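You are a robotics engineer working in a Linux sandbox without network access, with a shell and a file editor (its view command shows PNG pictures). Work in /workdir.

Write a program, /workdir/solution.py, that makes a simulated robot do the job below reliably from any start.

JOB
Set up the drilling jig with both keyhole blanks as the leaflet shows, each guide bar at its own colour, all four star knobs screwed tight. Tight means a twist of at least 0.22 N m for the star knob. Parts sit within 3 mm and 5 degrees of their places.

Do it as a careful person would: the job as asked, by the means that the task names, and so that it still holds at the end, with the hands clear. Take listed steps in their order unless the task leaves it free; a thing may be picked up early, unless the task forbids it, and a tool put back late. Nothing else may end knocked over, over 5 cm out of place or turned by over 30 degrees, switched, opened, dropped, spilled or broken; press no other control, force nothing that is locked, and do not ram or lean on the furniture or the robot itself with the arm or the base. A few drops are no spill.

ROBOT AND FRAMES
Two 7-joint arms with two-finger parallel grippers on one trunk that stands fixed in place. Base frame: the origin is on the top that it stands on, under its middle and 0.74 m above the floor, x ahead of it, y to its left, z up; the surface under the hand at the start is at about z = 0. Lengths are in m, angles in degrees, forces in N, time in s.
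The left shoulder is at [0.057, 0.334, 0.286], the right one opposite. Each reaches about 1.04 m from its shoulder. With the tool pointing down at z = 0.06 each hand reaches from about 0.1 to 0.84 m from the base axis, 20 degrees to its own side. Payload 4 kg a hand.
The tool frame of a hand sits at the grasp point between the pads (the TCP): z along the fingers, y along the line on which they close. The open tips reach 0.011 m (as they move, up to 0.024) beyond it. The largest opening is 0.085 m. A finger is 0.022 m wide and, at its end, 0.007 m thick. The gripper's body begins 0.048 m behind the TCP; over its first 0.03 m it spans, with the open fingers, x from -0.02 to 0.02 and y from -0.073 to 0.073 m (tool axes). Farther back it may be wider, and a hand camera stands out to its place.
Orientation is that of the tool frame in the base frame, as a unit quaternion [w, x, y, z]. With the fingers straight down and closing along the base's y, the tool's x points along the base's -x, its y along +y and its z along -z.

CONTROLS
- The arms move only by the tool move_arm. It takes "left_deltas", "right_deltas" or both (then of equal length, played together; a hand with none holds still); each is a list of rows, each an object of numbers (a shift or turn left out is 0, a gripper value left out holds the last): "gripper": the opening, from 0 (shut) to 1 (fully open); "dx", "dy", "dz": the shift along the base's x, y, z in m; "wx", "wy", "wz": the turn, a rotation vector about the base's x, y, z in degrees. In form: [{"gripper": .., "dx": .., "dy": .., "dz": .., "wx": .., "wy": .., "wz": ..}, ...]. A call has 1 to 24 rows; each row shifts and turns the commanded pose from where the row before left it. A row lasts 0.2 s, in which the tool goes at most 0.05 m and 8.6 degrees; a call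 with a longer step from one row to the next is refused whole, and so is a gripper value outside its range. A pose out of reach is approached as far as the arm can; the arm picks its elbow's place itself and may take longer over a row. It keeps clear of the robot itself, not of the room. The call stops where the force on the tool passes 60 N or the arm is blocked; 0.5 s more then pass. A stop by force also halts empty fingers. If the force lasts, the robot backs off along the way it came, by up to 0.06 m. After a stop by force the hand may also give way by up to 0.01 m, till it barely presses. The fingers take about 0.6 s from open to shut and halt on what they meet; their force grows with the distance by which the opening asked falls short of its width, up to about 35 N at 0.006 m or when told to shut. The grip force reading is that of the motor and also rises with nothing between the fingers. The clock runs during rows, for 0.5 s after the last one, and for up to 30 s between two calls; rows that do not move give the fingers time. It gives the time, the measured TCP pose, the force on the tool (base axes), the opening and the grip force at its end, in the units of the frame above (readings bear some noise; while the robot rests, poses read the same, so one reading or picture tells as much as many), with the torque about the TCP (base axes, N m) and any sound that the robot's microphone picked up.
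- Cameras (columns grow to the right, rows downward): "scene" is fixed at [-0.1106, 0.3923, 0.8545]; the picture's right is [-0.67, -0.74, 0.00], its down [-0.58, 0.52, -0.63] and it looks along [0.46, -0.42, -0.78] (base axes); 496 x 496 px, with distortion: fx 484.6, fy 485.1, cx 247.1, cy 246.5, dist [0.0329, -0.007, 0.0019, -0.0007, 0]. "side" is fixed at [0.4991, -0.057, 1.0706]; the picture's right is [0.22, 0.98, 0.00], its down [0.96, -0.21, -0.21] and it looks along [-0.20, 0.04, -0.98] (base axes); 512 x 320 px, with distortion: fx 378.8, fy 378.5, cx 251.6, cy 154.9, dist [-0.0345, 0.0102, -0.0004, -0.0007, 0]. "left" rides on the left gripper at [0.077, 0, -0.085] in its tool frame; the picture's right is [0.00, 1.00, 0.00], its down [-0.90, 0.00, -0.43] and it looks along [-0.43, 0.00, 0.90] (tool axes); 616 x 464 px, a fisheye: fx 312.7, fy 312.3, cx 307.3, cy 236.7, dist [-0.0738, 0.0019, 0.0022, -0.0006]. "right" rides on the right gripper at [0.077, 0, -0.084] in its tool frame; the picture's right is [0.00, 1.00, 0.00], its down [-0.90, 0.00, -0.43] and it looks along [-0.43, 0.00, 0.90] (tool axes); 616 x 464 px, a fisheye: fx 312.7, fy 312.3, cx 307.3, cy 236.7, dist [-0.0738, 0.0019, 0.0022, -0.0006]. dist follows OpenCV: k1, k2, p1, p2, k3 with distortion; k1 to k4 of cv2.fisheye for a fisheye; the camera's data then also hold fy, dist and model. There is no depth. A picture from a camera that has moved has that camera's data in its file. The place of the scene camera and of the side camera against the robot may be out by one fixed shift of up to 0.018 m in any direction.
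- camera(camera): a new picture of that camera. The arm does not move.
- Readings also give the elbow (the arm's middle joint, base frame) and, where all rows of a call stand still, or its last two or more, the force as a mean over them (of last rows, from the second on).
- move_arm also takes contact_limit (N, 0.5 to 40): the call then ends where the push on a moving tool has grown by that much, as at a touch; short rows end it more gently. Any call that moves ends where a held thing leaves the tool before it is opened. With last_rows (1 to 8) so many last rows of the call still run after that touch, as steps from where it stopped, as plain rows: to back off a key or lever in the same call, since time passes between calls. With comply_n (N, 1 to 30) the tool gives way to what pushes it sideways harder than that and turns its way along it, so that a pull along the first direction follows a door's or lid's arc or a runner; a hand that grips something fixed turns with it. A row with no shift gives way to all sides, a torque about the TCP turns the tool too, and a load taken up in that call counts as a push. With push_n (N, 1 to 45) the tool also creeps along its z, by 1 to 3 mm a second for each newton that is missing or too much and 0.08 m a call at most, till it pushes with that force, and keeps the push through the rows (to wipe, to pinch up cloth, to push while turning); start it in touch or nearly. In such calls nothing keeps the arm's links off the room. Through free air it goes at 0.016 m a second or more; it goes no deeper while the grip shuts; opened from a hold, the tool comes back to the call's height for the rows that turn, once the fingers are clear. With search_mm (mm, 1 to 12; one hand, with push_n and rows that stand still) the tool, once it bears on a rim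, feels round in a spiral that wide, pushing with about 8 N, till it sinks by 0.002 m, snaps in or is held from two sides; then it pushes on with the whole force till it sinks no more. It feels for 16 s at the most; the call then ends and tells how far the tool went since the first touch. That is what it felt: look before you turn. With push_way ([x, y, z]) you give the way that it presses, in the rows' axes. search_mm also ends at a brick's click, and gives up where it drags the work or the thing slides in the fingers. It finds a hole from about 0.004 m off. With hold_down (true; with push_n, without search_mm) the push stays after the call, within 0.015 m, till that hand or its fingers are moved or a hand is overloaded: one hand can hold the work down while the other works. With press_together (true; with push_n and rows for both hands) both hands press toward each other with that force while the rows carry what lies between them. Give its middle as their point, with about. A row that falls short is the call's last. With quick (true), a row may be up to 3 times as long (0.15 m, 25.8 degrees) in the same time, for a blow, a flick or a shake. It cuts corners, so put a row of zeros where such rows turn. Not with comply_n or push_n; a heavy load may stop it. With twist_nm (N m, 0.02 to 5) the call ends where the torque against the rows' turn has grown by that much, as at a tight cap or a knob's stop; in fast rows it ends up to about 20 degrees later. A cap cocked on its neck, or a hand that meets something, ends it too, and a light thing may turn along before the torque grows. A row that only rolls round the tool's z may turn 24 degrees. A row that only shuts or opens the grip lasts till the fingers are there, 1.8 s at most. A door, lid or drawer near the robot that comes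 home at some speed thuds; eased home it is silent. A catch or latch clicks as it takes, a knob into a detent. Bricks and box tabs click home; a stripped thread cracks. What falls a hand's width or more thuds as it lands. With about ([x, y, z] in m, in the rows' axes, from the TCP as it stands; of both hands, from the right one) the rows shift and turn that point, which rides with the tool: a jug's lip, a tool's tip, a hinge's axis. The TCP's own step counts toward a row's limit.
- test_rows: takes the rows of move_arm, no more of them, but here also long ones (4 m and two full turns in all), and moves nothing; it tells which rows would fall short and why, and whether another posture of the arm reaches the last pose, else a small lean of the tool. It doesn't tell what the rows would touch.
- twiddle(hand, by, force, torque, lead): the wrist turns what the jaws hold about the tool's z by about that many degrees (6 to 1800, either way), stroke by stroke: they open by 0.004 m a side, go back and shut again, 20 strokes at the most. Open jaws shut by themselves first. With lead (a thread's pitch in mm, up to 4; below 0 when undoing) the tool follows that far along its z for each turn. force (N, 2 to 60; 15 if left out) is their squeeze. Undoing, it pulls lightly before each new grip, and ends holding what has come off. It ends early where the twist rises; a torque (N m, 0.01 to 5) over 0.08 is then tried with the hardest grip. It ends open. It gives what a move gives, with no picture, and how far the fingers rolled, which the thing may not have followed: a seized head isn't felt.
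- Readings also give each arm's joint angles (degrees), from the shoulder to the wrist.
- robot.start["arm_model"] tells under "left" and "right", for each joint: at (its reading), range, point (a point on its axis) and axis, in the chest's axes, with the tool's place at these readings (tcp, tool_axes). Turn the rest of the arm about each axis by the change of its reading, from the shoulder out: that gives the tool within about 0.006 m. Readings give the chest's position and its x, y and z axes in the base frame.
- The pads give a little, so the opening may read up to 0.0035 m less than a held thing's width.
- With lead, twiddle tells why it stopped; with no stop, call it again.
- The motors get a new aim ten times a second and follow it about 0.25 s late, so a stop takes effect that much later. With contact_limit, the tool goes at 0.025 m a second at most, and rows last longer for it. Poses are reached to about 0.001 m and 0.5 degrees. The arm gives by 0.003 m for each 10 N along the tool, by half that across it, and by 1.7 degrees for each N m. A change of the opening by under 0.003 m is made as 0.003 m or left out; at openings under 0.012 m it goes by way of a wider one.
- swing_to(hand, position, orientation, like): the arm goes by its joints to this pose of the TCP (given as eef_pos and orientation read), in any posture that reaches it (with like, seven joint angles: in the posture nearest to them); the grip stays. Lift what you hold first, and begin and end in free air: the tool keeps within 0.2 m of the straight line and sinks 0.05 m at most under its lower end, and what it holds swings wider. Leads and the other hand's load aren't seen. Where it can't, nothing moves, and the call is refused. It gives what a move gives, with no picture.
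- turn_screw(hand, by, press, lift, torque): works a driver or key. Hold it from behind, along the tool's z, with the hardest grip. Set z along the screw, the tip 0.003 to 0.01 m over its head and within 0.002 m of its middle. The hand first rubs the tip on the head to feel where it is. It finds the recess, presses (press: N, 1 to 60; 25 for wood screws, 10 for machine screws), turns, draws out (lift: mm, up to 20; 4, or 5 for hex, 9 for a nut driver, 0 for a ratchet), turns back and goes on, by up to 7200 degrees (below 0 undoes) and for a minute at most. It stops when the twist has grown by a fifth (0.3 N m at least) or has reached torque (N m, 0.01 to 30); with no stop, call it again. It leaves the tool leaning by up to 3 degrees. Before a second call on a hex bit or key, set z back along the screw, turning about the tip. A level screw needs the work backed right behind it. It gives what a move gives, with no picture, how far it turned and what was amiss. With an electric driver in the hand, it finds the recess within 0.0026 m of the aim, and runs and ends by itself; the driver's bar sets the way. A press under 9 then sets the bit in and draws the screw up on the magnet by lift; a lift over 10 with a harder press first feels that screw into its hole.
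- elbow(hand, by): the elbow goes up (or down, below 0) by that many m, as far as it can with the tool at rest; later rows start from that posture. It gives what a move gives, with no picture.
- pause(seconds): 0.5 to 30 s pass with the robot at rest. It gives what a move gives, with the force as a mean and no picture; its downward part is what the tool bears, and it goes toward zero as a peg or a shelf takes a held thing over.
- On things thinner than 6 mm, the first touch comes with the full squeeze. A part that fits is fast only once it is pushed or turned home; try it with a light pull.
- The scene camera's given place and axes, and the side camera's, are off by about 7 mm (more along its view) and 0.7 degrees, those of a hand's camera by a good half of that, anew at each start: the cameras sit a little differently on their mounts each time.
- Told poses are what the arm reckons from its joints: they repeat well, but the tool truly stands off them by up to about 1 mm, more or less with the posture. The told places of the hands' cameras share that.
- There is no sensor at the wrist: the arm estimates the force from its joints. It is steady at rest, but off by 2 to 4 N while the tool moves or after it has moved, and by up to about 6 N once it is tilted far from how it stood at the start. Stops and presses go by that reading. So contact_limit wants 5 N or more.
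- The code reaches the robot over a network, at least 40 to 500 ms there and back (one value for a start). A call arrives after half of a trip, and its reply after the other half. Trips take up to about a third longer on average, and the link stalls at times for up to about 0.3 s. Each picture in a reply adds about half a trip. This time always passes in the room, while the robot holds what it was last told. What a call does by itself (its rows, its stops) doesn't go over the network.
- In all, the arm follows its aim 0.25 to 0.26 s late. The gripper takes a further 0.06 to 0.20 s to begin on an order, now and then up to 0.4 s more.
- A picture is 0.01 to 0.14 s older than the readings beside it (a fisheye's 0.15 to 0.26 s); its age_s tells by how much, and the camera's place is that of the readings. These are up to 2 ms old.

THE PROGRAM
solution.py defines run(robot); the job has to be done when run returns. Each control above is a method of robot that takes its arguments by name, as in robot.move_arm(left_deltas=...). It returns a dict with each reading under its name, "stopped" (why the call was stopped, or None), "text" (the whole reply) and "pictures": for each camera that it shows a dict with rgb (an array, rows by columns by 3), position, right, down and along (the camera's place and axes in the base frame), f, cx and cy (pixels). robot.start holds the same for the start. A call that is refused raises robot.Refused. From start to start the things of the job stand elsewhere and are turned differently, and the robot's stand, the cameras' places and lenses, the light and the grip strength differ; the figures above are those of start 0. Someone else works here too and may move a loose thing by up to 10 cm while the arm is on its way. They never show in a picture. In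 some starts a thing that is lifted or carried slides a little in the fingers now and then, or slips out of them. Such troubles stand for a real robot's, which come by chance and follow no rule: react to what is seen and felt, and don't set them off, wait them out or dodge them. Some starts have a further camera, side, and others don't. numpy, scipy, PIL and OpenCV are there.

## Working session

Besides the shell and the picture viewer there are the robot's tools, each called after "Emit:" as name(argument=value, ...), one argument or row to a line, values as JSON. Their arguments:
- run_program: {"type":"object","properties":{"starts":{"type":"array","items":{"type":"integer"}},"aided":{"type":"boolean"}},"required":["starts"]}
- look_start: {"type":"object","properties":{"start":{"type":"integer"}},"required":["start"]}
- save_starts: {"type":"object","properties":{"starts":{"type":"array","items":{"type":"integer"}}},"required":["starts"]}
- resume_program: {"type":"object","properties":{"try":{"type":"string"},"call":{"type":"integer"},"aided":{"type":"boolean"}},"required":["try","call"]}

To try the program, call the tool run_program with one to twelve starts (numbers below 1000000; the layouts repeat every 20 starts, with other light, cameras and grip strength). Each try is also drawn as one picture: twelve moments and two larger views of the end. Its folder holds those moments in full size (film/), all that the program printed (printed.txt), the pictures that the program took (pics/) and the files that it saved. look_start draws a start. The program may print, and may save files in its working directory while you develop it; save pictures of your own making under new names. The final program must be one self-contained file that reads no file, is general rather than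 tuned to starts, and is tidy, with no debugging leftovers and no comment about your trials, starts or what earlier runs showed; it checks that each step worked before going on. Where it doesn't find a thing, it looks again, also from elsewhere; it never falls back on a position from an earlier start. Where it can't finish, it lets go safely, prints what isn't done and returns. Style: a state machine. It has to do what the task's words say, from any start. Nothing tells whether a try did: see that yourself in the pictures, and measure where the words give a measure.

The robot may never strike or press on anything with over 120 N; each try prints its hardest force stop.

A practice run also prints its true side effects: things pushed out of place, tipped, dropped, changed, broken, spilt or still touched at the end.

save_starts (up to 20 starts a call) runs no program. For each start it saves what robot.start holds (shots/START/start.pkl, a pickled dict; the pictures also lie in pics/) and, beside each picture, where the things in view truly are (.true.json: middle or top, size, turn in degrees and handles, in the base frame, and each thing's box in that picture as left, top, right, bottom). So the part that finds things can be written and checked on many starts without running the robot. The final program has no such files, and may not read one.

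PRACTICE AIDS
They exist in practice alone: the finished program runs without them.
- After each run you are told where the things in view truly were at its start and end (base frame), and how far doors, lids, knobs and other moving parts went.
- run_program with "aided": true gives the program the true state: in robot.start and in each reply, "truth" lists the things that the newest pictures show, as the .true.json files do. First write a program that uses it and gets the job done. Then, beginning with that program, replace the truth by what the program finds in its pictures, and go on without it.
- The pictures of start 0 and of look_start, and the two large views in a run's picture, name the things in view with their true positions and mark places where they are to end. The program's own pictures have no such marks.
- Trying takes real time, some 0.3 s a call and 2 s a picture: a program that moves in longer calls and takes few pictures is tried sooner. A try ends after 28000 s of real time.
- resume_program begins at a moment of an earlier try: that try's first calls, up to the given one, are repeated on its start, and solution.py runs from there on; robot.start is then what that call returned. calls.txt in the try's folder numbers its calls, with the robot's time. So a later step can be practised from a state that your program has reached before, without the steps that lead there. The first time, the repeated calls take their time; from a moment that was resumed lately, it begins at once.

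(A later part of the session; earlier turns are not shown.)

Emit:
run_program(
  starts=[0,1,2,3,4,5,6,7,8,9,14,18],
)

```text
start 0: the program ran to its end; ended at 350 s after 207 calls; force stops 0; side effects: jig pin is still touched; picture: runs/016_start0/film.png
truly, at the start (base frame, m): locating pin middle [0.462, 0.111, 0.028], turned -90.0 degrees; locating pin middle [0.462, 0.075, 0.028], turned -90.0 degrees; locating pin middle [0.462, 0.039, 0.028], turned -90.0 degrees; locating pin middle [0.498, 0.111, 0.028], turned -90.0 degrees; locating pin middle [0.498, 0.075, 0.028], turned -90.0 degrees; locating pin middle [0.498, 0.039, 0.028], turned -90.0 degrees; backing strip middle [0.209, -0.243, 0.005], turned 91.0 degrees; keyhole blank middle [0.3, 0.183, 0.023], turned -90.0 degrees; blue guide bar middle [0.342, -0.25, 0.014], turned -90.0 degrees; drill bush middle [0.414, 0.299, 0.011], turned -158.0 degrees; drill bush middle [0.437, -0.312, 0.011], turned 65.0 degrees; backing strip middle [0.27, -0.265, 0.005], turned -89.0 degrees; keyhole blank middle [0.3, 0.307, 0.023], turned 90.0 degrees; red guide bar middle [0.39, -0.255, 0.014], turned -90.0 degrees; drill bush middle [0.304, -0.213, 0.011], turned -100.0 degrees; drill bush middle [0.561, -0.274, 0.011], turned 125.0 degrees
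truly, at the end (base frame, m): locating pin middle [0.462, 0.111, 0.028], turned -90.0 degrees; locating pin middle [0.06, -0.63, 0.279], turned 133.0 degrees; locating pin middle [0.386, 0.047, 0.028], turned -117.0 degrees; locating pin middle [0.498, 0.111, 0.028], turned -90.0 degrees; locating pin middle [0.498, 0.075, 0.028], turned -90.0 degrees; locating pin middle [0.498, 0.039, 0.028], turned -90.0 degrees; backing strip middle [0.209, -0.243, 0.005], turned 91.0 degrees; keyhole blank middle [0.3, 0.183, 0.023], turned -90.0 degrees; blue guide bar middle [0.342, -0.25, 0.014], turned -90.0 degrees; drill bush middle [0.414, 0.299, 0.011], turned -158.0 degrees; drill bush middle [0.437, -0.312, 0.011], turned 65.0 degrees; backing strip middle [0.27, -0.265, 0.005], turned -89.0 degrees; keyhole blank middle [0.3, 0.307, 0.023], turned 90.0 degrees; red guide bar middle [0.39, -0.255, 0.014], turned -90.0 degrees; drill bush middle [0.304, -0.213, 0.011], turned -100.0 degrees; drill bush middle [0.561, -0.274, 0.011], turned 125.0 degrees
 [384.8 46.6 76.9][-0.0 0.2 -179.5] open 7.9
   pin block [479.1 74.4 -0.3][-0.0 0.0 0.1] 0.95 edge 0.95 86
   pin block [485.4 -69.6 -0.1][0.0 0.0 0.2] 0.60 edge 0.52 69
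   plan right cost 0.0 grip [-0.0 0.0 52.1][0.0 -0.0 0.0]
   again [0.1 0.0 0.3][-0.0 0.0 0.0] 1.00 46
   gripped 7.9 off [-0.4 -0.1 0.3][-0.1 0.0 0.0]
LINE_UP: the hand fell short
   recover call 109 at [386.8 48.2 96.2][-0.5 -0.3 165.5] open 7.9
LINE_UP: the hand fell short
   recover call 113 at [385.2 48.3 95.3][-0.3 -0.2 165.1] open 7.9
   set down [0.1 0.2 -7.6]
   pin block [479.3 74.7 -0.4][-0.0 -0.0 0.2] 0.95 edge 0.98 86
   pin block [485.5 -69.2 -0.1][-0.0 0.0 -179.8] 0.60 edge 0.52 69
   plan right cost 0.1 grip [-0.0 0.0 52.1][0.0 -0.0 0.0]
   again [0.2 0.2 0.6][-0.0 -0.0 -0.2] 1.00 43
   gripped 7.9 off [0.2 0.0 0.3][-0.1 -0.2 -0.0]
LINE_UP: the hand fell short
   recover call 136 at [386.9 49.0 96.7][-0.2 -0.9 150.0] open 7.9
LINE_UP: the hand fell short
   recover call 140 at [386.6 48.5 95.7][0.2 -0.6 150.3] open 7.9
LINE_UP: the hand fell short
   recover call 144 at [386.8 48.7 94.6][0.2 -0.6 150.3] open 7.9
   set down [-0.0 0.3 -8.3]
   pin block [479.3 74.3 -0.5][-0.0 -0.0 0.2] 0.95 edge 0.99 86
   pin block [483.1 -71.5 0.0][0.0 -0.0 173.8] 0.60 edge 0.20 69
   plan right cost 0.1 grip [-0.0 0.0 52.1][0.0 -0.0 0.0]
   again [0.1 0.1 0.4][0.0 -0.0 -0.0] 1.00 69
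   gripped 7.9 off [-0.0 0.7 0.8][0.2 -0.2 -0.0]
LINE_UP: the hand fell short
   recover call 167 at [386.9 49.2 95.6][0.1 -0.7 135.3] open 7.9
LINE_UP: the hand fell short
   recover call 171 at [386.5 48.8 94.3][0.0 -0.6 135.3] open 7.9
LINE_UP: the hand fell short
   recover call 175 at [386.0 47.6 93.0][0.1 -0.7 135.2] open 7.9
   set down [0.1 -0.3 -8.0]
   pin block [479.4 74.5 -0.4][-0.0 -0.0 0.0] 0.95 edge 0.98 86
   pin block [483.0 -69.3 -0.0][0.0 -0.0 174.1] 0.60 edge 0.20 69
   plan right cost 0.1 grip [-0.0 0.0 52.1][0.0 -0.0 0.0]
   again [0.7 0.2 -0.1][0.0 0.0 0.2] 0.96 56
   gripped 7.9 off [-0.7 -0.3 0.1][-0.1 0.0 0.1]
LINE_UP: the hand fell short
   recover call 198 at [385.7 49.4 95.8][0.0 -0.6 120.2] open 7.9
LINE_UP: the hand fell short
   recover call 202 at [385.7 49.0 94.6][-0.1 -0.4 120.1] open 7.9
Not done: locating pin, locating pin, locating pin, locating pin, locating pin, locating pin, backing strip, backing strip, keyhole blank, keyhole blank, red guide bar, blue guide bar, drill bush, drill bush, drill bush, drill bush, star knob, star knob, star knob, star knob
left 20 cpu 33

start 1: the program ran to its end; ended at 373 s after 228 calls; force stops 0; side effects: jig pin is still touched; picture: runs/016_start1/film.png
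truly, at the start (base frame, m): locating pin middle [0.412, 0.161, 0.028], turned -90.0 degrees; locating pin middle [0.412, 0.125, 0.028], turned -90.0 degrees; locating pin middle [0.412, 0.089, 0.028], turned -90.0 degrees; locating pin middle [0.448, 0.161, 0.028], turned -90.0 degrees; locating pin middle [0.448, 0.125, 0.028], turned -90.0 degrees; locating pin middle [0.448, 0.089, 0.028], turned -90.0 degrees; backing strip middle [0.167, -0.192, 0.005], turned -87.0 degrees; keyhole blank middle [0.25, 0.233, 0.023], turned -90.0 degrees; blue guide bar middle [0.29, -0.184, 0.014], turned -83.0 degrees; drill bush middle [0.374, 0.081, 0.011], turned 103.0 degrees; drill bush middle [0.132, -0.003, 0.011], turned -56.0 degrees; backing strip middle [0.226, -0.225, 0.005], turned -87.0 degrees; keyhole blank middle [0.25, 0.357, 0.023], turned 90.0 degrees; red guide bar middle [0.346, -0.213, 0.014], turned -89.0 degrees; drill bush middle [0.38, 0.131, 0.011], turned 118.0 degrees; drill bush middle [0.416, 0.321, 0.011], turned 169.0 degrees
truly, at the end (base frame, m): locating pin middle [0.412, 0.161, 0.028], turned -90.0 degrees; locating pin middle [0.06, 0.629, 0.279], turned 24.0 degrees; locating pin middle [0.336, 0.097, 0.028], turned -99.0 degrees; locating pin middle [0.448, 0.161, 0.028], turned -90.0 degrees; locating pin middle [0.448, 0.125, 0.028], turned -90.0 degrees; locating pin middle [0.448, 0.089, 0.028], turned -90.0 degrees; backing strip middle [0.167, -0.192, 0.005], turned -87.0 degrees; keyhole blank middle [0.25, 0.233, 0.023], turned -90.0 degrees; blue guide bar middle [0.29, -0.184, 0.014], turned -83.0 degrees; drill bush middle [0.374, 0.081, 0.011], turned 103.0 degrees; drill bush middle [0.132, -0.003, 0.011],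 turned -56.0 degrees; backing strip middle [0.226, -0.225, 0.005], turned -87.0 degrees; keyhole blank middle [0.25, 0.357, 0.023], turned 90.0 degrees; red guide bar middle [0.346, -0.213, 0.014], turned -89.0 degrees; drill bush middle [0.38, 0.131, 0.011], turned 118.0 degrees; drill bush middle [0.416, 0.321, 0.011], turned 169.0 degrees
6
   plan left cost 0.0 grip [-0.0 0.0 52.1][0.0 -0.0 0.0]
   again [0.4 -0.0 -0.1][-0.0 0.0 0.1] 0.97 38
   gripped 8.1 off [-0.3 0.2 0.3][-0.1 -0.1 0.2]
LINE_UP: the hand fell short
   recover call 115 at [336.9 93.6 95.6][-0.3 -0.3 -90.5] open 8.1
LINE_UP: the hand fell short
   recover call 119 at [336.4 94.1 94.4][-0.1 -0.5 -90.0] open 8.1
   set down [-0.2 -0.4 -7.1]
   pin block [429.9 124.4 -0.2][0.0 0.0 -0.0] 0.95 edge 0.97 86
   plan left cost 0.1 grip [-0.0 0.0 52.1][0.0 -0.0 0.0]
   again [-0.1 -0.1 0.1][0.0 0.0 -0.2] 1.00 51
   gripped 8.1 off [0.2 -0.3 0.6][-0.2 -0.1 0.1]
LINE_UP: the hand fell short
   recover call 142 at [337.1 94.0 95.5][-0.3 -0.3 -90.2] open 8.1
LINE_UP: the hand fell short
   recover call 146 at [336.3 94.8 94.1][-0.1 -0.8 -90.5] open 8.1
LINE_UP: the hand fell short
   recover call 150 at [337.5 94.6 93.1][-0.1 -0.4 -90.2] open 8.1
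   set down [-0.5 -0.6 -9.1]
   pin block [429.8 124.4 0.1][-0.0 0.0 -0.2] 0.96 edge 1.00 86
   plan left cost 0.1 grip [-0.0 0.0 52.1][0.0 -0.0 0.0]
   again [0.7 0.1 -0.4][0.0 0.0 0.0] 0.97 58
   gripped 8.1 off [0.1 -0.2 0.5][-0.1 0.2 0.0]
LINE_UP: the hand fell short
   recover call 173 at [337.2 93.8 95.4][-0.1 -0.8 -90.2] open 8.1
LINE_UP: the hand fell short
   recover call 177 at [337.5 94.3 94.6][0.1 0.1 -90.2] open 8.1
LINE_UP: the hand fell short
   recover call 181 at [336.4 94.8 93.1][-0.0 -0.3 -90.1] open 8.1
   set down [-0.2 -0.6 -8.7]
   pin block [429.9 123.9 0.0][-0.0 0.0 -0.1] 0.95 edge 0.99 86
   plan left cost 0.2 grip [-0.0 0.0 52.1][0.0 -0.0 0.0]
   again [-0.4 -0.3 0.2][-0.0 0.0 0.0] 1.00 55
   gripped 8.1 off [0.5 -0.1 0.2][-0.2 0.0 -0.1]
LINE_UP: stopped on the way: stopped in row 3 (left hand): the held thing left the tool; the commanded pose is now the measured one
   recover call 202 at [412.1 124.6 142.4][0.1 -0.3 -120.0] open 0.0
the locating pin has left the fingers
   pin block [429.6 124.1 -0.3][-0.0 0.0 -0.1] 0.95 edge 1.00 86
   plan left cost 0.2 grip [-0.0 0.0 52.1][0.0 -0.0 0.0]
   again [-0.2 0.2 0.4][-0.0 -0.0 -0.3] 0.99 67
   gripped 8.1 off [0.1 -0.4 0.4][-0.0 0.1 -0.1]
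LINE_UP: the hand fell short
   recover call 223 at [338.7 94.8 95.0][-1.1 0.4 180.0] open 8.1
Not done: locating pin, locating pin, locating pin, locating pin, locating pin, locating pin, backing strip, backing strip, keyhole blank, keyhole blank, red guide bar, blue guide bar, drill bush, drill bush, drill bush, drill bush, star knob, star knob, star knob, star knob
left 20 cpu 35

start 2: the program ran to its end; ended at 338 s after 209 calls; force stops 0; side effects: jig pin is still touched; picture: runs/016_start2/film.png
truly, at the start (base frame, m): locating pin middle [0.462, 0.211, 0.028], turned -90.0 degrees; locating pin middle [0.462, 0.175, 0.028], turned -90.0 degrees; locating pin middle [0.462, 0.139, 0.028], turned -90.0 degrees; locating pin middle [0.498, 0.211, 0.028], turned -90.0 degrees; locating pin middle [0.498, 0.175, 0.028], turned -90.0 degrees; locating pin middle [0.498, 0.139, 0.028], turned -90.0 degrees; backing strip middle [0.242, -0.192, 0.005], turned 78.0 degrees; keyhole blank middle [0.3, 0.283, 0.023], turned -90.0 degrees; blue guide bar middle [0.326, -0.197, 0.014], turned -78.0 degrees; drill bush middle [0.261, -0.055, 0.011], turned -104.0 degrees; drill bush middle [0.371, -0.036, 0.011], turned -130.0 degrees; backing strip middle [0.075, -0.17, 0.005], turned 132.0 degrees; keyhole blank middle [0.3, 0.407, 0.023], turned 90.0 degrees; red guide bar middle [0.399, -0.158, 0.014], turned -84.0 degrees; drill bush middle [0.171, -0.04, 0.011], turned 67.0 degrees; drill bush middle [0.435, 0.333, 0.011], turned -113.0 degrees
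truly, at the end (base frame, m): locating pin middle [0.462, 0.211, 0.028], turned -90.0 degrees; locating pin middle [0.06, 0.629, 0.28], turned 33.0 degrees; locating pin middle [0.386, 0.147, 0.028], turned -27.0 degrees; locating pin middle [0.498, 0.211, 0.028], turned -90.0 degrees; locating pin middle [0.498, 0.175, 0.028], turned -90.0 degrees; locating pin middle [0.498, 0.139, 0.028], turned -90.0 degrees; backing strip middle [0.242, -0.192, 0.005], turned 78.0 degrees; keyhole blank middle [0.3, 0.283, 0.023], turned -90.0 degrees; blue guide bar middle [0.326, -0.197, 0.014], turned -78.0 degrees; drill bush middle [0.261, -0.055, 0.011], turned -104.0 degrees; drill bush middle [0.371, -0.036, 0.011], turned -130.0 degrees; backing strip middle [0.075, -0.17, 0.005], turned 132.0 degrees; keyhole blank middle [0.3, 0.407, 0.023], turned 90.0 degrees; red guide bar middle [0.399, -0.158, 0.014], turned -84.0 degrees; drill bush middle [0.171, -0.04, 0.011], turned 67.0 degrees; drill bush middle [0.435, 0.333, 0.011], turned -113.0 degrees
: the locating pin isn't in its place
   recover call 94 at [386.7 146.6 83.1][-0.3 0.1 90.0] open 7.9
   pin block [480.5 174.9 0.3][-0.0 -0.0 -0.2] 0.94 edge 0.97 86
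   plan left cost 0.0 grip [-0.0 0.0 52.1][0.0 -0.0 0.0]
   again [0.1 -0.3 -0.4][-0.0 -0.0 0.4] 1.00 54
   gripped 7.9 off [-0.1 -0.1 0.1][0.1 -0.1 0.0]
LINE_UP: the hand fell short
   recover call 111 at [388.5 144.8 95.1][-0.4 -0.1 89.8] open 7.9
LINE_UP: the hand fell short
   recover call 115 at [389.0 145.5 93.8][-0.3 -0.3 90.0] open 7.9
   set down [-0.6 -0.4 -8.2]
   pin block [480.6 174.9 0.2][0.0 -0.0 0.1] 0.95 edge 0.98 86
   pin block [483.9 29.7 0.1][0.0 -0.0 173.7] 0.58 edge 0.27 55
   plan left cost 0.0 grip [-0.0 0.0 52.1][0.0 -0.0 0.0]
   again [0.3 -0.1 -0.8][-0.0 0.0 -0.3] 1.00 56
   gripped 7.9 off [0.2 -0.1 0.4][0.1 0.1 -0.1]
LINE_UP: the hand fell short
   recover call 138 at [389.9 144.0 95.3][-0.8 0.1 104.7] open 7.9
LINE_UP: the hand fell short
   recover call 142 at [388.7 145.1 93.7][-0.4 -0.0 105.2] open 7.9
LINE_UP: the hand fell short
   recover call 146 at [389.0 144.7 93.0][-0.4 -0.0 104.7] open 7.9
   set down [-0.3 -0.9 -7.6]
   pin block [480.7 174.9 -0.1][-0.0 0.0 -0.2] 0.95 edge 0.97 86
   pin block [483.7 29.5 0.0][0.0 0.0 -6.6] 0.59 edge 0.22 55
   plan left cost 0.1 grip [-0.0 0.0 52.1][0.0 -0.0 0.0]
   again [0.0 0.5 0.5][-0.0 -0.0 0.1] 0.92 71
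   gripped 7.9 off [-0.0 0.1 0.3][0.1 -0.0 0.1]
LINE_UP: the hand fell short
   recover call 169 at [389.6 143.5 95.7][-0.8 0.1 120.0] open 7.9
LINE_UP: the hand fell short
   recover call 173 at [387.7 145.3 94.7][-0.6 0.4 119.9] open 7.9
LINE_UP: the hand fell short
   recover call 177 at [387.5 144.3 93.3][-0.3 -0.6 119.9] open 7.9
   set down [-0.7 0.3 4.2]
   pin block [480.6 174.9 0.1][-0.0 -0.0 0.0] 0.95 edge 0.99 86
   pin block [483.6 29.3 -0.0][0.0 -0.0 173.0] 0.59 edge 0.22 69
   plan left cost 0.1 grip [-0.0 0.0 52.1][0.0 -0.0 0.0]
   again [0.1 0.1 0.4][0.0 -0.0 -0.2] 0.95 44
   gripped 7.9 off [0.6 0.1 0.6][-0.0 -0.1 0.0]
LINE_UP: the hand fell short
   recover call 200 at [389.8 142.7 94.7][-0.9 -0.0 134.7] open 7.9
LINE_UP: the hand fell short
   recover call 204 at [388.6 144.7 93.9][-0.3 0.4 134.8] open 7.9
Not done: locating pin, locating pin, locating pin, locating pin, locating pin, locating pin, backing strip, backing strip, keyhole blank, keyhole blank, red guide bar, blue guide bar, drill bush, drill bush, drill bush, drill bush, star knob, star knob, star knob, star knob
left 20 cpu 31

start 3: the program ran to its end; ended at 374 s after 215 calls; force stops 0; side effects: none; picture: runs/016_start3/film.png
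truly, at the start (base frame, m): locating pin middle [0.462, 0.211, 0.028], turned -90.0 degrees; locating pin middle [0.462, 0.175, 0.028], turned -90.0 degrees; locating pin middle [0.462, 0.139, 0.028], turned -90.0 degrees; locating pin middle [0.498, 0.211, 0.028], turned -90.0 degrees; locating pin middle [0.498, 0.175, 0.028], turned -90.0 degrees; locating pin middle [0.498, 0.139, 0.028], turned -90.0 degrees; backing strip middle [0.149, -0.174, 0.005], turned -101.0 degrees; keyhole blank middle [0.3, 0.283, 0.023], turned -90.0 degrees; blue guide bar middle [0.337, -0.148, 0.014], turned -92.0 degrees; drill bush middle [0.439, 0.111, 0.008], turned 91.0 degrees; drill bush middle [0.504, -0.15, 0.011], turned 16.0 degrees; backing strip middle [0.23, -0.176, 0.005], turned -96.0 degrees; keyhole blank middle [0.3, 0.407, 0.023], turned 90.0 degrees; red guide bar middle [0.397, -0.163, 0.014], turned -92.0 degrees; drill bush middle [0.44, -0.055, 0.011], turned -69.0 degrees; drill bush middle [0.439, -0.134, 0.011], turned 101.0 degrees
truly, at the end (base frame, m): locating pin middle [0.462, 0.211, 0.028], turned -90.0 degrees; locating pin middle [0.473, 0.159, 0.023], turned -146.0 degrees; locating pin middle [0.386, 0.147, 0.028], turned -45.0 degrees; locating pin middle [0.498, 0.211, 0.028], turned -90.0 degrees; locating pin middle [0.498, 0.175, 0.028], turned -90.0 degrees; locating pin middle [0.498, 0.139, 0.028], turned -90.0 degrees; backing strip middle [0.149, -0.174, 0.005], turned -101.0 degrees; keyhole blank middle [0.3, 0.283, 0.023], turned -90.0 degrees; blue guide bar middle [0.337, -0.148, 0.014], turned -92.0 degrees; drill bush middle [0.439, 0.111, 0.008], turned 91.0 degrees; drill bush middle [0.504, -0.15, 0.011],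 turned 16.0 degrees; backing strip middle [0.23, -0.176, 0.005], turned -96.0 degrees; keyhole blank middle [0.3, 0.407, 0.023], turned 90.0 degrees; red guide bar middle [0.397, -0.163, 0.014], turned -92.0 degrees; drill bush middle [0.44, -0.055, 0.011], turned -69.0 degrees; drill bush middle [0.439, -0.134, 0.011], turned 101.0 degrees
INE_UP: the hand fell short
   recover call 111 at [387.5 145.5 96.4][-0.5 0.1 90.0] open 8.0
LINE_UP: the hand fell short
   recover call 115 at [387.5 146.1 95.8][-0.1 -0.0 90.2] open 8.0
   set down [-0.2 -0.3 -7.5]
   pin block [480.1 175.4 0.1][0.0 0.0 0.2] 0.93 edge 1.00 86
   pin block [479.1 31.0 -0.0][0.0 -0.0 179.8] 0.58 edge 0.55 58
   plan left cost 0.0 grip [-0.0 0.0 52.1][0.0 -0.0 0.0]
   again [0.6 -0.1 -0.4][-0.0 0.0 -0.0] 0.98 56
   gripped 8.0 off [0.6 -0.3 -0.0][0.1 -0.1 0.3]
LINE_UP: the hand fell short
   recover call 138 at [388.3 144.3 96.5][-0.4 0.3 105.5] open 8.0
LINE_UP: the hand fell short
   recover call 142 at [387.8 145.7 95.6][-0.3 -0.1 105.0] open 8.0
LINE_UP: the hand fell short
   recover call 146 at [387.7 145.3 94.8][-0.3 -0.3 105.0] open 8.0
   set down [0.1 -0.7 -7.6]
   pin block [479.9 175.7 -0.0][0.0 0.0 0.2] 0.94 edge 1.00 86
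   pin block [478.9 31.3 -0.1][0.0 -0.0 179.8] 0.58 edge 0.56 59
   plan left cost 0.1 grip [-0.0 0.0 52.1][0.0 -0.0 0.0]
   again [0.3 -0.3 -0.2][-0.0 0.0 0.0] 0.98 54
   gripped 8.0 off [0.2 0.0 -0.6][0.3 0.0 -0.2]
LINE_UP: the hand fell short
   recover call 169 at [389.9 143.6 97.4][-0.8 0.4 120.1] open 8.0
LINE_UP: the hand fell short
   recover call 173 at [388.0 145.2 96.5][-0.3 0.1 120.1] open 8.0
LINE_UP: the hand fell short
   recover call 177 at [388.5 145.3 95.4][-0.6 -0.0 120.2] open 8.0
   set down [0.4 -0.1 5.3]
   pin block [480.3 175.6 0.0][0.0 -0.0 0.2] 0.89 edge 0.98 86
   pin block [483.7 30.9 0.0][0.0 0.0 -6.5] 0.60 edge 0.19 69
   plan left cost 0.1 grip [-0.0 0.0 52.1][0.0 -0.0 0.0]
   again [0.4 -0.0 0.1][-0.0 -0.0 -0.1] 1.00 45
   gripped 0.0 off [0.7 0.3 0.5][-0.2 0.3 -0.3]
PICK: the fingers didn't close on the locating pin
   recover call 196 at [462.1 175.2 56.5][-0.3 0.3 150.5] open 0.0
   pin block [480.1 175.8 0.2][0.0 0.0 0.3] 0.90 edge 0.99 86
   pin block [486.2 31.3 -0.0][-0.0 0.0 -179.8] 0.59 edge 0.52 69
   plan left cost 0.1 grip [-0.0 0.0 52.1][0.0 -0.0 0.0]
   again [-0.0 0.2 0.3][0.0 -0.0 -0.2] 1.00 48
   gripped 0.0 off [0.2 0.1 0.2][-0.0 -0.1 -0.1]
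PICK: the fingers didn't close on the locating pin
   recover call 210 at [462.1 175.4 57.2][0.2 -0.0 165.2] open 0.0
Not done: locating pin, locating pin, locating pin, locating pin, locating pin, locating pin, backing strip, backing strip, keyhole blank, keyhole blank, red guide bar, blue guide bar, drill bush, drill bush, drill bush, drill bush, star knob, star knob, star knob, star knob
left 20 cpu 34

start 4: the program ran to its end; ended at 476 s after 238 calls; force stops 0; side effects: jig pin is still touched; picture: runs/016_start4/film.png
truly, at the start (base frame, m): locating pin middle [0.412, 0.111, 0.028], turned -90.0 degrees; locating pin middle [0.412, 0.075, 0.028], turned -90.0 degrees; locating pin middle [0.412, 0.039, 0.028], turned -90.0 degrees; locating pin middle [0.448, 0.111, 0.028], turned -90.0 degrees; locating pin middle [0.448, 0.075, 0.028], turned -90.0 degrees; locating pin middle [0.448, 0.039, 0.028], turned -90.0 degrees; backing strip middle [0.02, -0.233, 0.005], turned 177.0 degrees; keyhole blank middle [0.25, 0.183, 0.023], turned -90.0 degrees; blue guide bar middle [0.282, -0.233, 0.014], turned -91.0 degrees; drill bush middle [0.459, 0.211, 0.011], turned 148.0 degrees; drill bush middle [0.124, -0.143, 0.011], turned -24.0 degrees; backing strip middle [0.16, -0.28, 0.005], turned -96.0 degrees; keyhole blank middle [0.25, 0.307, 0.023], turned 90.0 degrees; red guide bar middle [0.373, -0.369, 0.014], turned -68.0 degrees; drill bush middle [0.427, 0.166, 0.011], turned 105.0 degrees; drill bush middle [0.451, 0.004, 0.011], turned -113.0 degrees
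truly, at the end (base frame, m): locating pin middle [0.325, 0.047, 0.022], turned -169.0 degrees; locating pin middle [0.336, -0.002, 0.022], turned -2.0 degrees; locating pin middle [0.336, 0.047, 0.028], turned -26.0 degrees; locating pin middle [0.448, 0.111, 0.028], turned -90.0 degrees; locating pin middle [0.06, -0.629, 0.281], turned 130.0 degrees; locating pin middle [0.456, 0.057, 0.023], turned -12.0 degrees; backing strip middle [0.02, -0.233, 0.005], turned 177.0 degrees; keyhole blank middle [0.25, 0.183, 0.023], turned -90.0 degrees; blue guide bar middle [0.282, -0.233, 0.014], turned -91.0 degrees; drill bush middle [0.459, 0.211, 0.011], turned 148.0 degrees; drill bush middle [0.124, -0.143, 0.011], turned -24.0 degrees; backing strip middle [0.16, -0.28, 0.005], turned -96.0 degrees; keyhole blank middle [0.25, 0.307, 0.023], turned 90.0 degrees; red guide bar middle [0.373, -0.369, 0.014], turned -68.0 degrees; drill bush middle [0.427, 0.166, 0.011], turned 105.0 degrees; drill bush middle [0.451, 0.004, 0.011], turned -113.0 degrees
336.8 50.5 95.4][0.6 0.1 -90.2] open 8.1
LINE_UP: the hand fell short
   recover call 141 at [336.1 48.8 94.4][0.3 -0.1 -90.2] open 8.1
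LINE_UP: the hand fell short
   recover call 145 at [336.6 48.4 93.0][0.4 -0.1 -90.3] open 8.1
   set down [-0.3 0.1 4.0]
   pin block [429.1 75.6 -0.1][-0.0 -0.0 -0.1] 0.92 edge 1.00 86
   pin block [427.2 -67.8 0.0][-0.0 0.0 -0.1] 0.56 edge 0.51 69
   plan right cost 0.0 grip [-0.0 0.0 52.1][0.0 -0.0 0.0]
   again [0.2 -0.1 -0.1][0.0 -0.0 -0.2] 0.92 39
   gripped 8.1 off [0.3 0.1 0.9][0.0 -0.2 0.3]
LINE_UP: the hand fell short
   recover call 168 at [336.6 53.3 98.8][0.9 0.4 -90.0] open 8.1
   at seat [-0.3 0.3 0.1] 0.88 219; held [-0.0 0.0 0.0][-0.0 -0.0 -0.0] 0.00 7 open 8.1 call 174
   down [-0.6 -0.2 -0.2] [1.0 -4.8 15.7] F [-0.8 -0.5  1.9]
   searched [-0.1 -0.6 -0.9] [-2.7 -7.5 14.5] F [2.4 1.7 8.8]
   down [0.1 -0.6 -0.4] [-2.9 -7.0 14.0] F [-1.5 -1.3  2.4]
   searched [1.1 -1.5 -2.9] [-3.7 -12.7 11.3] F [7.1 6.7 6.8]
   down [1.2 -1.4 -3.0] [-3.7 -12.7 11.1] F [1.8 1.6 0.6]
   searched [2.4 -2.1 -4.0] [-0.2 -13.2 7.9] F [ 1.  13.3  9.6]
   down [2.5 -1.9 -3.8] [-0.7 -13.0 7.8] F [-0.7  2.3  2.8]
   pressed [0.0 -9.0 5.1] F [-6.7 -2.  33.9]
   felt -6.0 True
CHECK: the locating pin isn't in its place
   recover call 189 at [334.2 45.9 70.9][3.5 -0.0 -94.0] open 8.1
   pin block [429.2 75.6 -0.0][-0.0 -0.0 -0.2] 0.96 edge 0.99 86
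   pin block [427.2 -67.9 -0.0][0.0 -0.0 179.7] 0.61 edge 0.67 54
   plan right cost 0.0 grip [-0.0 0.0 52.1][0.0 -0.0 0.0]
   again [0.1 0.1 -0.2][0.0 -0.0 0.1] 1.00 57
   gripped 8.1 off [-0.3 -0.5 0.0][-0.0 -0.2 0.0]
LINE_UP: the hand fell short
   recover call 206 at [335.4 51.4 95.9][0.3 0.1 -90.4] open 8.1
   set down [0.2 -0.1 6.1]
   pin block [429.3 75.4 -0.3][-0.0 -0.0 -0.1] 0.92 edge 0.98 86
   pin block [427.4 -68.0 -0.0][0.0 -0.0 179.8] 0.61 edge 0.66 53
   plan right cost 0.0 grip [-0.0 0.0 52.1][0.0 -0.0 0.0]
   again [0.1 -0.3 0.1][-0.0 -0.0 0.0] 0.93 28
   gripped 8.1 off [-0.3 0.2 1.4][0.2 -0.1 -0.2]
LINE_UP: the hand fell short
   recover call 229 at [335.1 51.0 94.7][0.6 0.5 -90.0] open 8.1
LINE_UP: the hand fell short
   recover call 233 at [336.9 48.1 93.8][0.3 -0.0 -90.2] open 8.1
Not done: locating pin, locating pin, locating pin, locating pin, locating pin, locating pin, backing strip, backing strip, keyhole blank, keyhole blank, red guide bar, blue guide bar, drill bush, drill bush, drill bush, drill bush, star knob, star knob, star knob, star knob
left 20 cpu 36

start 5: the program ran to its end; ended at 418 s after 211 calls; force stops 0; side effects: jig pin is still touched; picture: runs/016_start5/film.png
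truly, at the start (base frame, m): locating pin middle [0.462, 0.211, 0.028], turned -90.0 degrees; locating pin middle [0.462, 0.175, 0.028], turned -90.0 degrees; locating pin middle [0.462, 0.139, 0.028], turned -90.0 degrees; locating pin middle [0.498, 0.211, 0.028], turned -90.0 degrees; locating pin middle [0.498, 0.175, 0.028], turned -90.0 degrees; locating pin middle [0.498, 0.139, 0.028], turned -90.0 degrees; backing strip middle [0.157, -0.179, 0.005], turned -25.0 degrees; keyhole blank middle [0.3, 0.283, 0.023], turned -90.0 degrees; blue guide bar middle [0.34, -0.17, 0.014], turned -95.0 degrees; drill bush middle [0.44, -0.192, 0.011], turned -49.0 degrees; drill bush middle [0.138, -0.004, 0.011], turned 140.0 degrees; backing strip middle [0.282, -0.15, 0.005], turned -90.0 degrees; keyhole blank middle [0.3, 0.407, 0.023], turned 90.0 degrees; red guide bar middle [0.396, -0.161, 0.014], turned -91.0 degrees; drill bush middle [0.44, 0.349, 0.011], turned 31.0 degrees; drill bush middle [0.424, 0.191, 0.011], turned 49.0 degrees
truly, at the end (base frame, m): locating pin middle [0.462, 0.211, 0.028], turned -90.0 degrees; locating pin middle [0.06, 0.628, 0.28], turned 12.0 degrees; locating pin middle [0.386, 0.147, 0.028], turned -13.0 degrees; locating pin middle [0.498, 0.211, 0.028], turned -90.0 degrees; locating pin middle [0.498, 0.175, 0.028], turned -90.0 degrees; locating pin middle [0.498, 0.139, 0.028], turned -90.0 degrees; backing strip middle [0.157, -0.179, 0.005], turned -25.0 degrees; keyhole blank middle [0.3, 0.283, 0.023], turned -90.0 degrees; blue guide bar middle [0.34, -0.17, 0.014], turned -95.0 degrees; drill bush middle [0.44, -0.192, 0.011], turned -49.0 degrees; drill bush middle [0.138, -0.004, 0.011], turned 140.0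 degrees; backing strip middle [0.282, -0.15, 0.005], turned -90.0 degrees; keyhole blank middle [0.3, 0.407, 0.023], turned 90.0 degrees; red guide bar middle [0.396, -0.161, 0.014], turned -91.0 degrees; drill bush middle [0.44, 0.349, 0.011], turned 31.0 degrees; drill bush middle [0.424, 0.191, 0.011], turned 49.0 degrees
HECK: the locating pin isn't in its place
   recover call 96 at [387.2 147.4 82.4][-0.5 1.3 90.0] open 8.1
   pin block [482.2 175.0 0.2][-0.0 -0.0 0.3] 0.93 edge 1.00 86
   plan left cost 0.0 grip [-0.0 0.0 52.1][0.0 -0.0 0.0]
   again [0.3 0.7 -0.1][0.0 0.0 0.1] 1.00 57
   gripped 8.1 off [0.3 -0.4 -0.2][-0.2 0.1 -0.2]
LINE_UP: the hand fell short
   recover call 113 at [389.3 144.2 95.5][-0.6 0.3 90.5] open 8.1
LINE_UP: the hand fell short
   recover call 117 at [389.1 144.6 94.7][-0.4 -0.1 90.4] open 8.1
   set down [0.0 -0.6 -9.1]
   pin block [482.2 174.8 0.3][-0.0 -0.0 0.5] 0.94 edge 0.99 86
   pin block [486.4 29.8 0.0][0.0 -0.0 173.6] 0.59 edge 0.25 61
   plan left cost 0.0 grip [-0.0 0.0 52.1][0.0 -0.0 0.0]
   again [0.4 0.6 0.1][-0.0 -0.0 0.0] 1.00 57
   gripped 8.1 off [0.2 -0.3 0.6][-0.1 0.1 -0.2]
LINE_UP: the hand fell short
   recover call 140 at [390.2 145.1 94.6][-0.9 -0.0 105.0] open 8.1
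LINE_UP: the hand fell short
   recover call 144 at [390.0 145.6 93.3][0.0 -0.0 105.6] open 8.1
LINE_UP: the hand fell short
   recover call 148 at [388.4 145.2 92.5][-0.5 -0.1 105.1] open 8.1
   set down [0.1 -1.0 -6.7]
   pin block [482.1 174.7 0.3][-0.0 -0.0 0.4] 0.95 edge 1.00 86
   pin block [486.6 29.4 0.1][0.0 0.0 -5.7] 0.59 edge 0.21 61
   plan left cost 0.1 grip [-0.0 0.0 52.1][0.0 -0.0 0.0]
   again [-0.1 0.2 0.4][-0.0 -0.0 -0.1] 1.00 43
   gripped 8.1 off [-0.4 -0.5 0.4][-0.0 -0.1 0.2]
LINE_UP: the hand fell short
   recover call 171 at [389.0 144.6 95.1][-0.4 -0.0 120.5] open 8.1
LINE_UP: the hand fell short
   recover call 175 at [389.3 145.4 94.0][-0.3 -0.1 120.5] open 8.1
LINE_UP: the hand fell short
   recover call 179 at [389.2 144.6 92.8][0.0 -0.1 120.0] open 8.1
   set down [-0.7 -0.2 3.4]
   pin block [482.3 174.9 0.5][-0.0 -0.0 0.4] 0.95 edge 0.99 86
   pin block [486.3 29.6 0.1][0.0 -0.0 174.3] 0.60 edge 0.20 69
   plan left cost 0.1 grip [-0.0 0.0 52.1][0.0 -0.0 0.0]
   again [0.4 0.5 0.0][0.0 0.0 -0.1] 1.00 44
   gripped 8.1 off [-0.1 0.2 0.4][0.1 0.1 0.3]
LINE_UP: the hand fell short
   recover call 202 at [389.9 144.8 95.7][-0.9 0.6 135.1] open 8.1
LINE_UP: the hand fell short
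   recover call 206 at [388.4 145.4 94.4][-0.3 -0.1 135.7] open 8.1
Not done: locating pin, locating pin, locating pin, locating pin, locating pin, locating pin, backing strip, backing strip, keyhole blank, keyhole blank, red guide bar, blue guide bar, drill bush, drill bush, drill bush, drill bush, star knob, star knob, star knob, star knob
left 20 cpu 32

start 6: the program ran to its end; ended at 149 s after 59 calls; force stops 0; side effects: none; picture: runs/016_start6/film.png
truly, at the start (base frame, m): locating pin middle [0.405, 0.105, 0.028], turned -135.0 degrees; locating pin middle [0.38, 0.08, 0.028], turned -135.0 degrees; locating pin middle [0.354, 0.054, 0.028], turned -135.0 degrees; locating pin middle [0.431, 0.08, 0.028], turned -135.0 degrees; locating pin middle [0.405, 0.054, 0.028], turned -135.0 degrees; locating pin middle [0.38, 0.029, 0.028], turned -135.0 degrees; backing strip middle [-0.052, 0.198, 0.005], turned -164.0 degrees; keyhole blank middle [0.342, 0.271, 0.023], turned -135.0 degrees; blue guide bar middle [0.052, -0.094, 0.014], turned -137.0 degrees; drill bush middle [0.387, 0.161, 0.011], turned -12.0 degrees; drill bush middle [0.181, -0.165, 0.011], turned 158.0 degrees; backing strip middle [-0.014, 0.098, 0.005], turned -137.0 degrees; keyhole blank middle [0.429, 0.358, 0.023], turned 45.0 degrees; red guide bar middle [0.11, -0.115, 0.014], turned -142.0 degrees; drill bush middle [0.496, 0.119, 0.011], turned -71.0 degrees; drill bush middle [0.351, 0.018, 0.011], turned 152.0 degrees
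truly, at the end (base frame, m): locating pin middle [0.405, 0.105, 0.028], turned -135.0 degrees; locating pin middle [0.38, 0.08, 0.028], turned -135.0 degrees; locating pin middle [0.354, 0.054, 0.028], turned -135.0 degrees; locating pin middle [0.431, 0.08, 0.028], turned -135.0 degrees; locating pin middle [0.405, 0.054, 0.028], turned -135.0 degrees; locating pin middle [0.38, 0.029, 0.028], turned -135.0 degrees; backing strip middle [-0.052, 0.198, 0.005], turned -164.0 degrees; keyhole blank middle [0.342, 0.271, 0.023], turned -135.0 degrees; blue guide bar middle [0.052, -0.094, 0.014], turned -137.0 degrees; drill bush middle [0.387, 0.161, 0.011], turned -12.0 degrees; drill bush middle [0.181, -0.165, 0.011], turned 158.0 degrees; backing strip middle [-0.014, 0.098, 0.005], turned -137.0 degrees; keyhole blank middle [0.429, 0.358, 0.023], turned 45.0 degrees; red guide bar middle [0.11, -0.115, 0.014], turned -142.0 degrees; drill bush middle [0.496, 0.119, 0.011], turned -71.0 degrees; drill bush middle [0.351, 0.018, 0.011], turned 152.0 degrees
 elsewhere: no clear path
looking from elsewhere: no clear path
FIND: no hand can look there
   recover call 46 at [-229.1 -69.5 281.1][17.0 3.1 -160.3] open 85.1
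looking from elsewhere: no clear path
looking from elsewhere: no clear path
looking from elsewhere: no clear path
FIND: no hand can look there
   recover call 46 at [-229.1 -69.5 281.1][17.0 3.1 -160.3] open 85.1
looking from elsewhere: no clear path
looking from elsewhere: no clear path
looking from elsewhere: no clear path
FIND: no hand can look there
   recover call 46 at [-229.1 -69.5 281.1][17.0 3.1 -160.3] open 85.1
looking from elsewhere: the right arm can't move aside
looking from elsewhere: the right arm can't move aside
looking from elsewhere: the right arm can't move aside
survey: no hand can look there
looking from elsewhere: no clear path
looking from elsewhere: no clear path
looking from elsewhere: no clear path
looking from elsewhere: no clear path
looking from elsewhere: no clear path
survey: no hand can look there
looking from elsewhere: no clear path
looking from elsewhere: no clear path
looking from elsewhere: no clear path
survey: no hand can look there
looking from elsewhere: no clear path
looking from elsewhere: no clear path
looking from elsewhere: no clear path
survey: no hand can look there
looking from elsewhere: no clear path
looking from elsewhere: no clear path
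looking from elsewhere: no clear path
survey: no hand can look there
looking from elsewhere: the right arm can't move aside
looking from elsewhere: the right arm can't move aside
looking from elsewhere: the right arm can't move aside
survey: no hand can look there
looking from elsewhere: no clear path
looking from elsewhere: no clear path
looking from elsewhere: no clear path
FIND: no hand can look there
   recover call 59 at [-199.4 -29.7 281.1][15.1 5.0 -144.9] open 85.1
looking from elsewhere: no clear path
looking from elsewhere: no clear path
looking from elsewhere: no clear path
FIND: no hand can look there
   recover call 59 at [-199.4 -29.7 281.1][15.1 5.0 -144.9] open 85.1
FIND: no locating pin is to be found
   recover call 59 at [-199.4 -29.7 281.1][15.1 5.0 -144.9] open 85.1
Not done: locating pin, locating pin, locating pin, locating pin, locating pin, locating pin, backing strip, backing strip, keyhole blank, keyhole blank, red guide bar, blue guide bar, drill bush, drill bush, drill bush, drill bush, star knob, star knob, star knob, star knob
FINISH: the right arm can't move aside
left 20 cpu 73

start 7: the program ran to its end; ended at 385 s after 223 calls; force stops 0; side effects: jig pin is still touched; picture: runs/016_start7/film.png
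truly, at the start (base frame, m): locating pin middle [0.462, 0.011, 0.028], turned -90.0 degrees; locating pin middle [0.462, -0.025, 0.028], turned -90.0 degrees; locating pin middle [0.462, -0.061, 0.028], turned -90.0 degrees; locating pin middle [0.498, 0.011, 0.028], turned -90.0 degrees; locating pin middle [0.498, -0.025, 0.028], turned -90.0 degrees; locating pin middle [0.498, -0.061, 0.028], turned -90.0 degrees; backing strip middle [0.071, -0.231, 0.005], turned -179.0 degrees; keyhole blank middle [0.3, 0.083, 0.023], turned -90.0 degrees; blue guide bar middle [0.333, -0.345, 0.014], turned -91.0 degrees; drill bush middle [0.409, 0.054, 0.011], turned -124.0 degrees; drill bush middle [0.379, -0.462, 0.011], turned -28.0 degrees; backing strip middle [0.238, -0.384, 0.005], turned -72.0 degrees; keyhole blank middle [0.3, 0.207, 0.023], turned 90.0 degrees; red guide bar middle [0.391, -0.331, 0.014], turned -90.0 degrees; drill bush middle [0.514, -0.252, 0.008], turned -1.0 degrees; drill bush middle [0.177, -0.089, 0.011], turned 72.0 degrees
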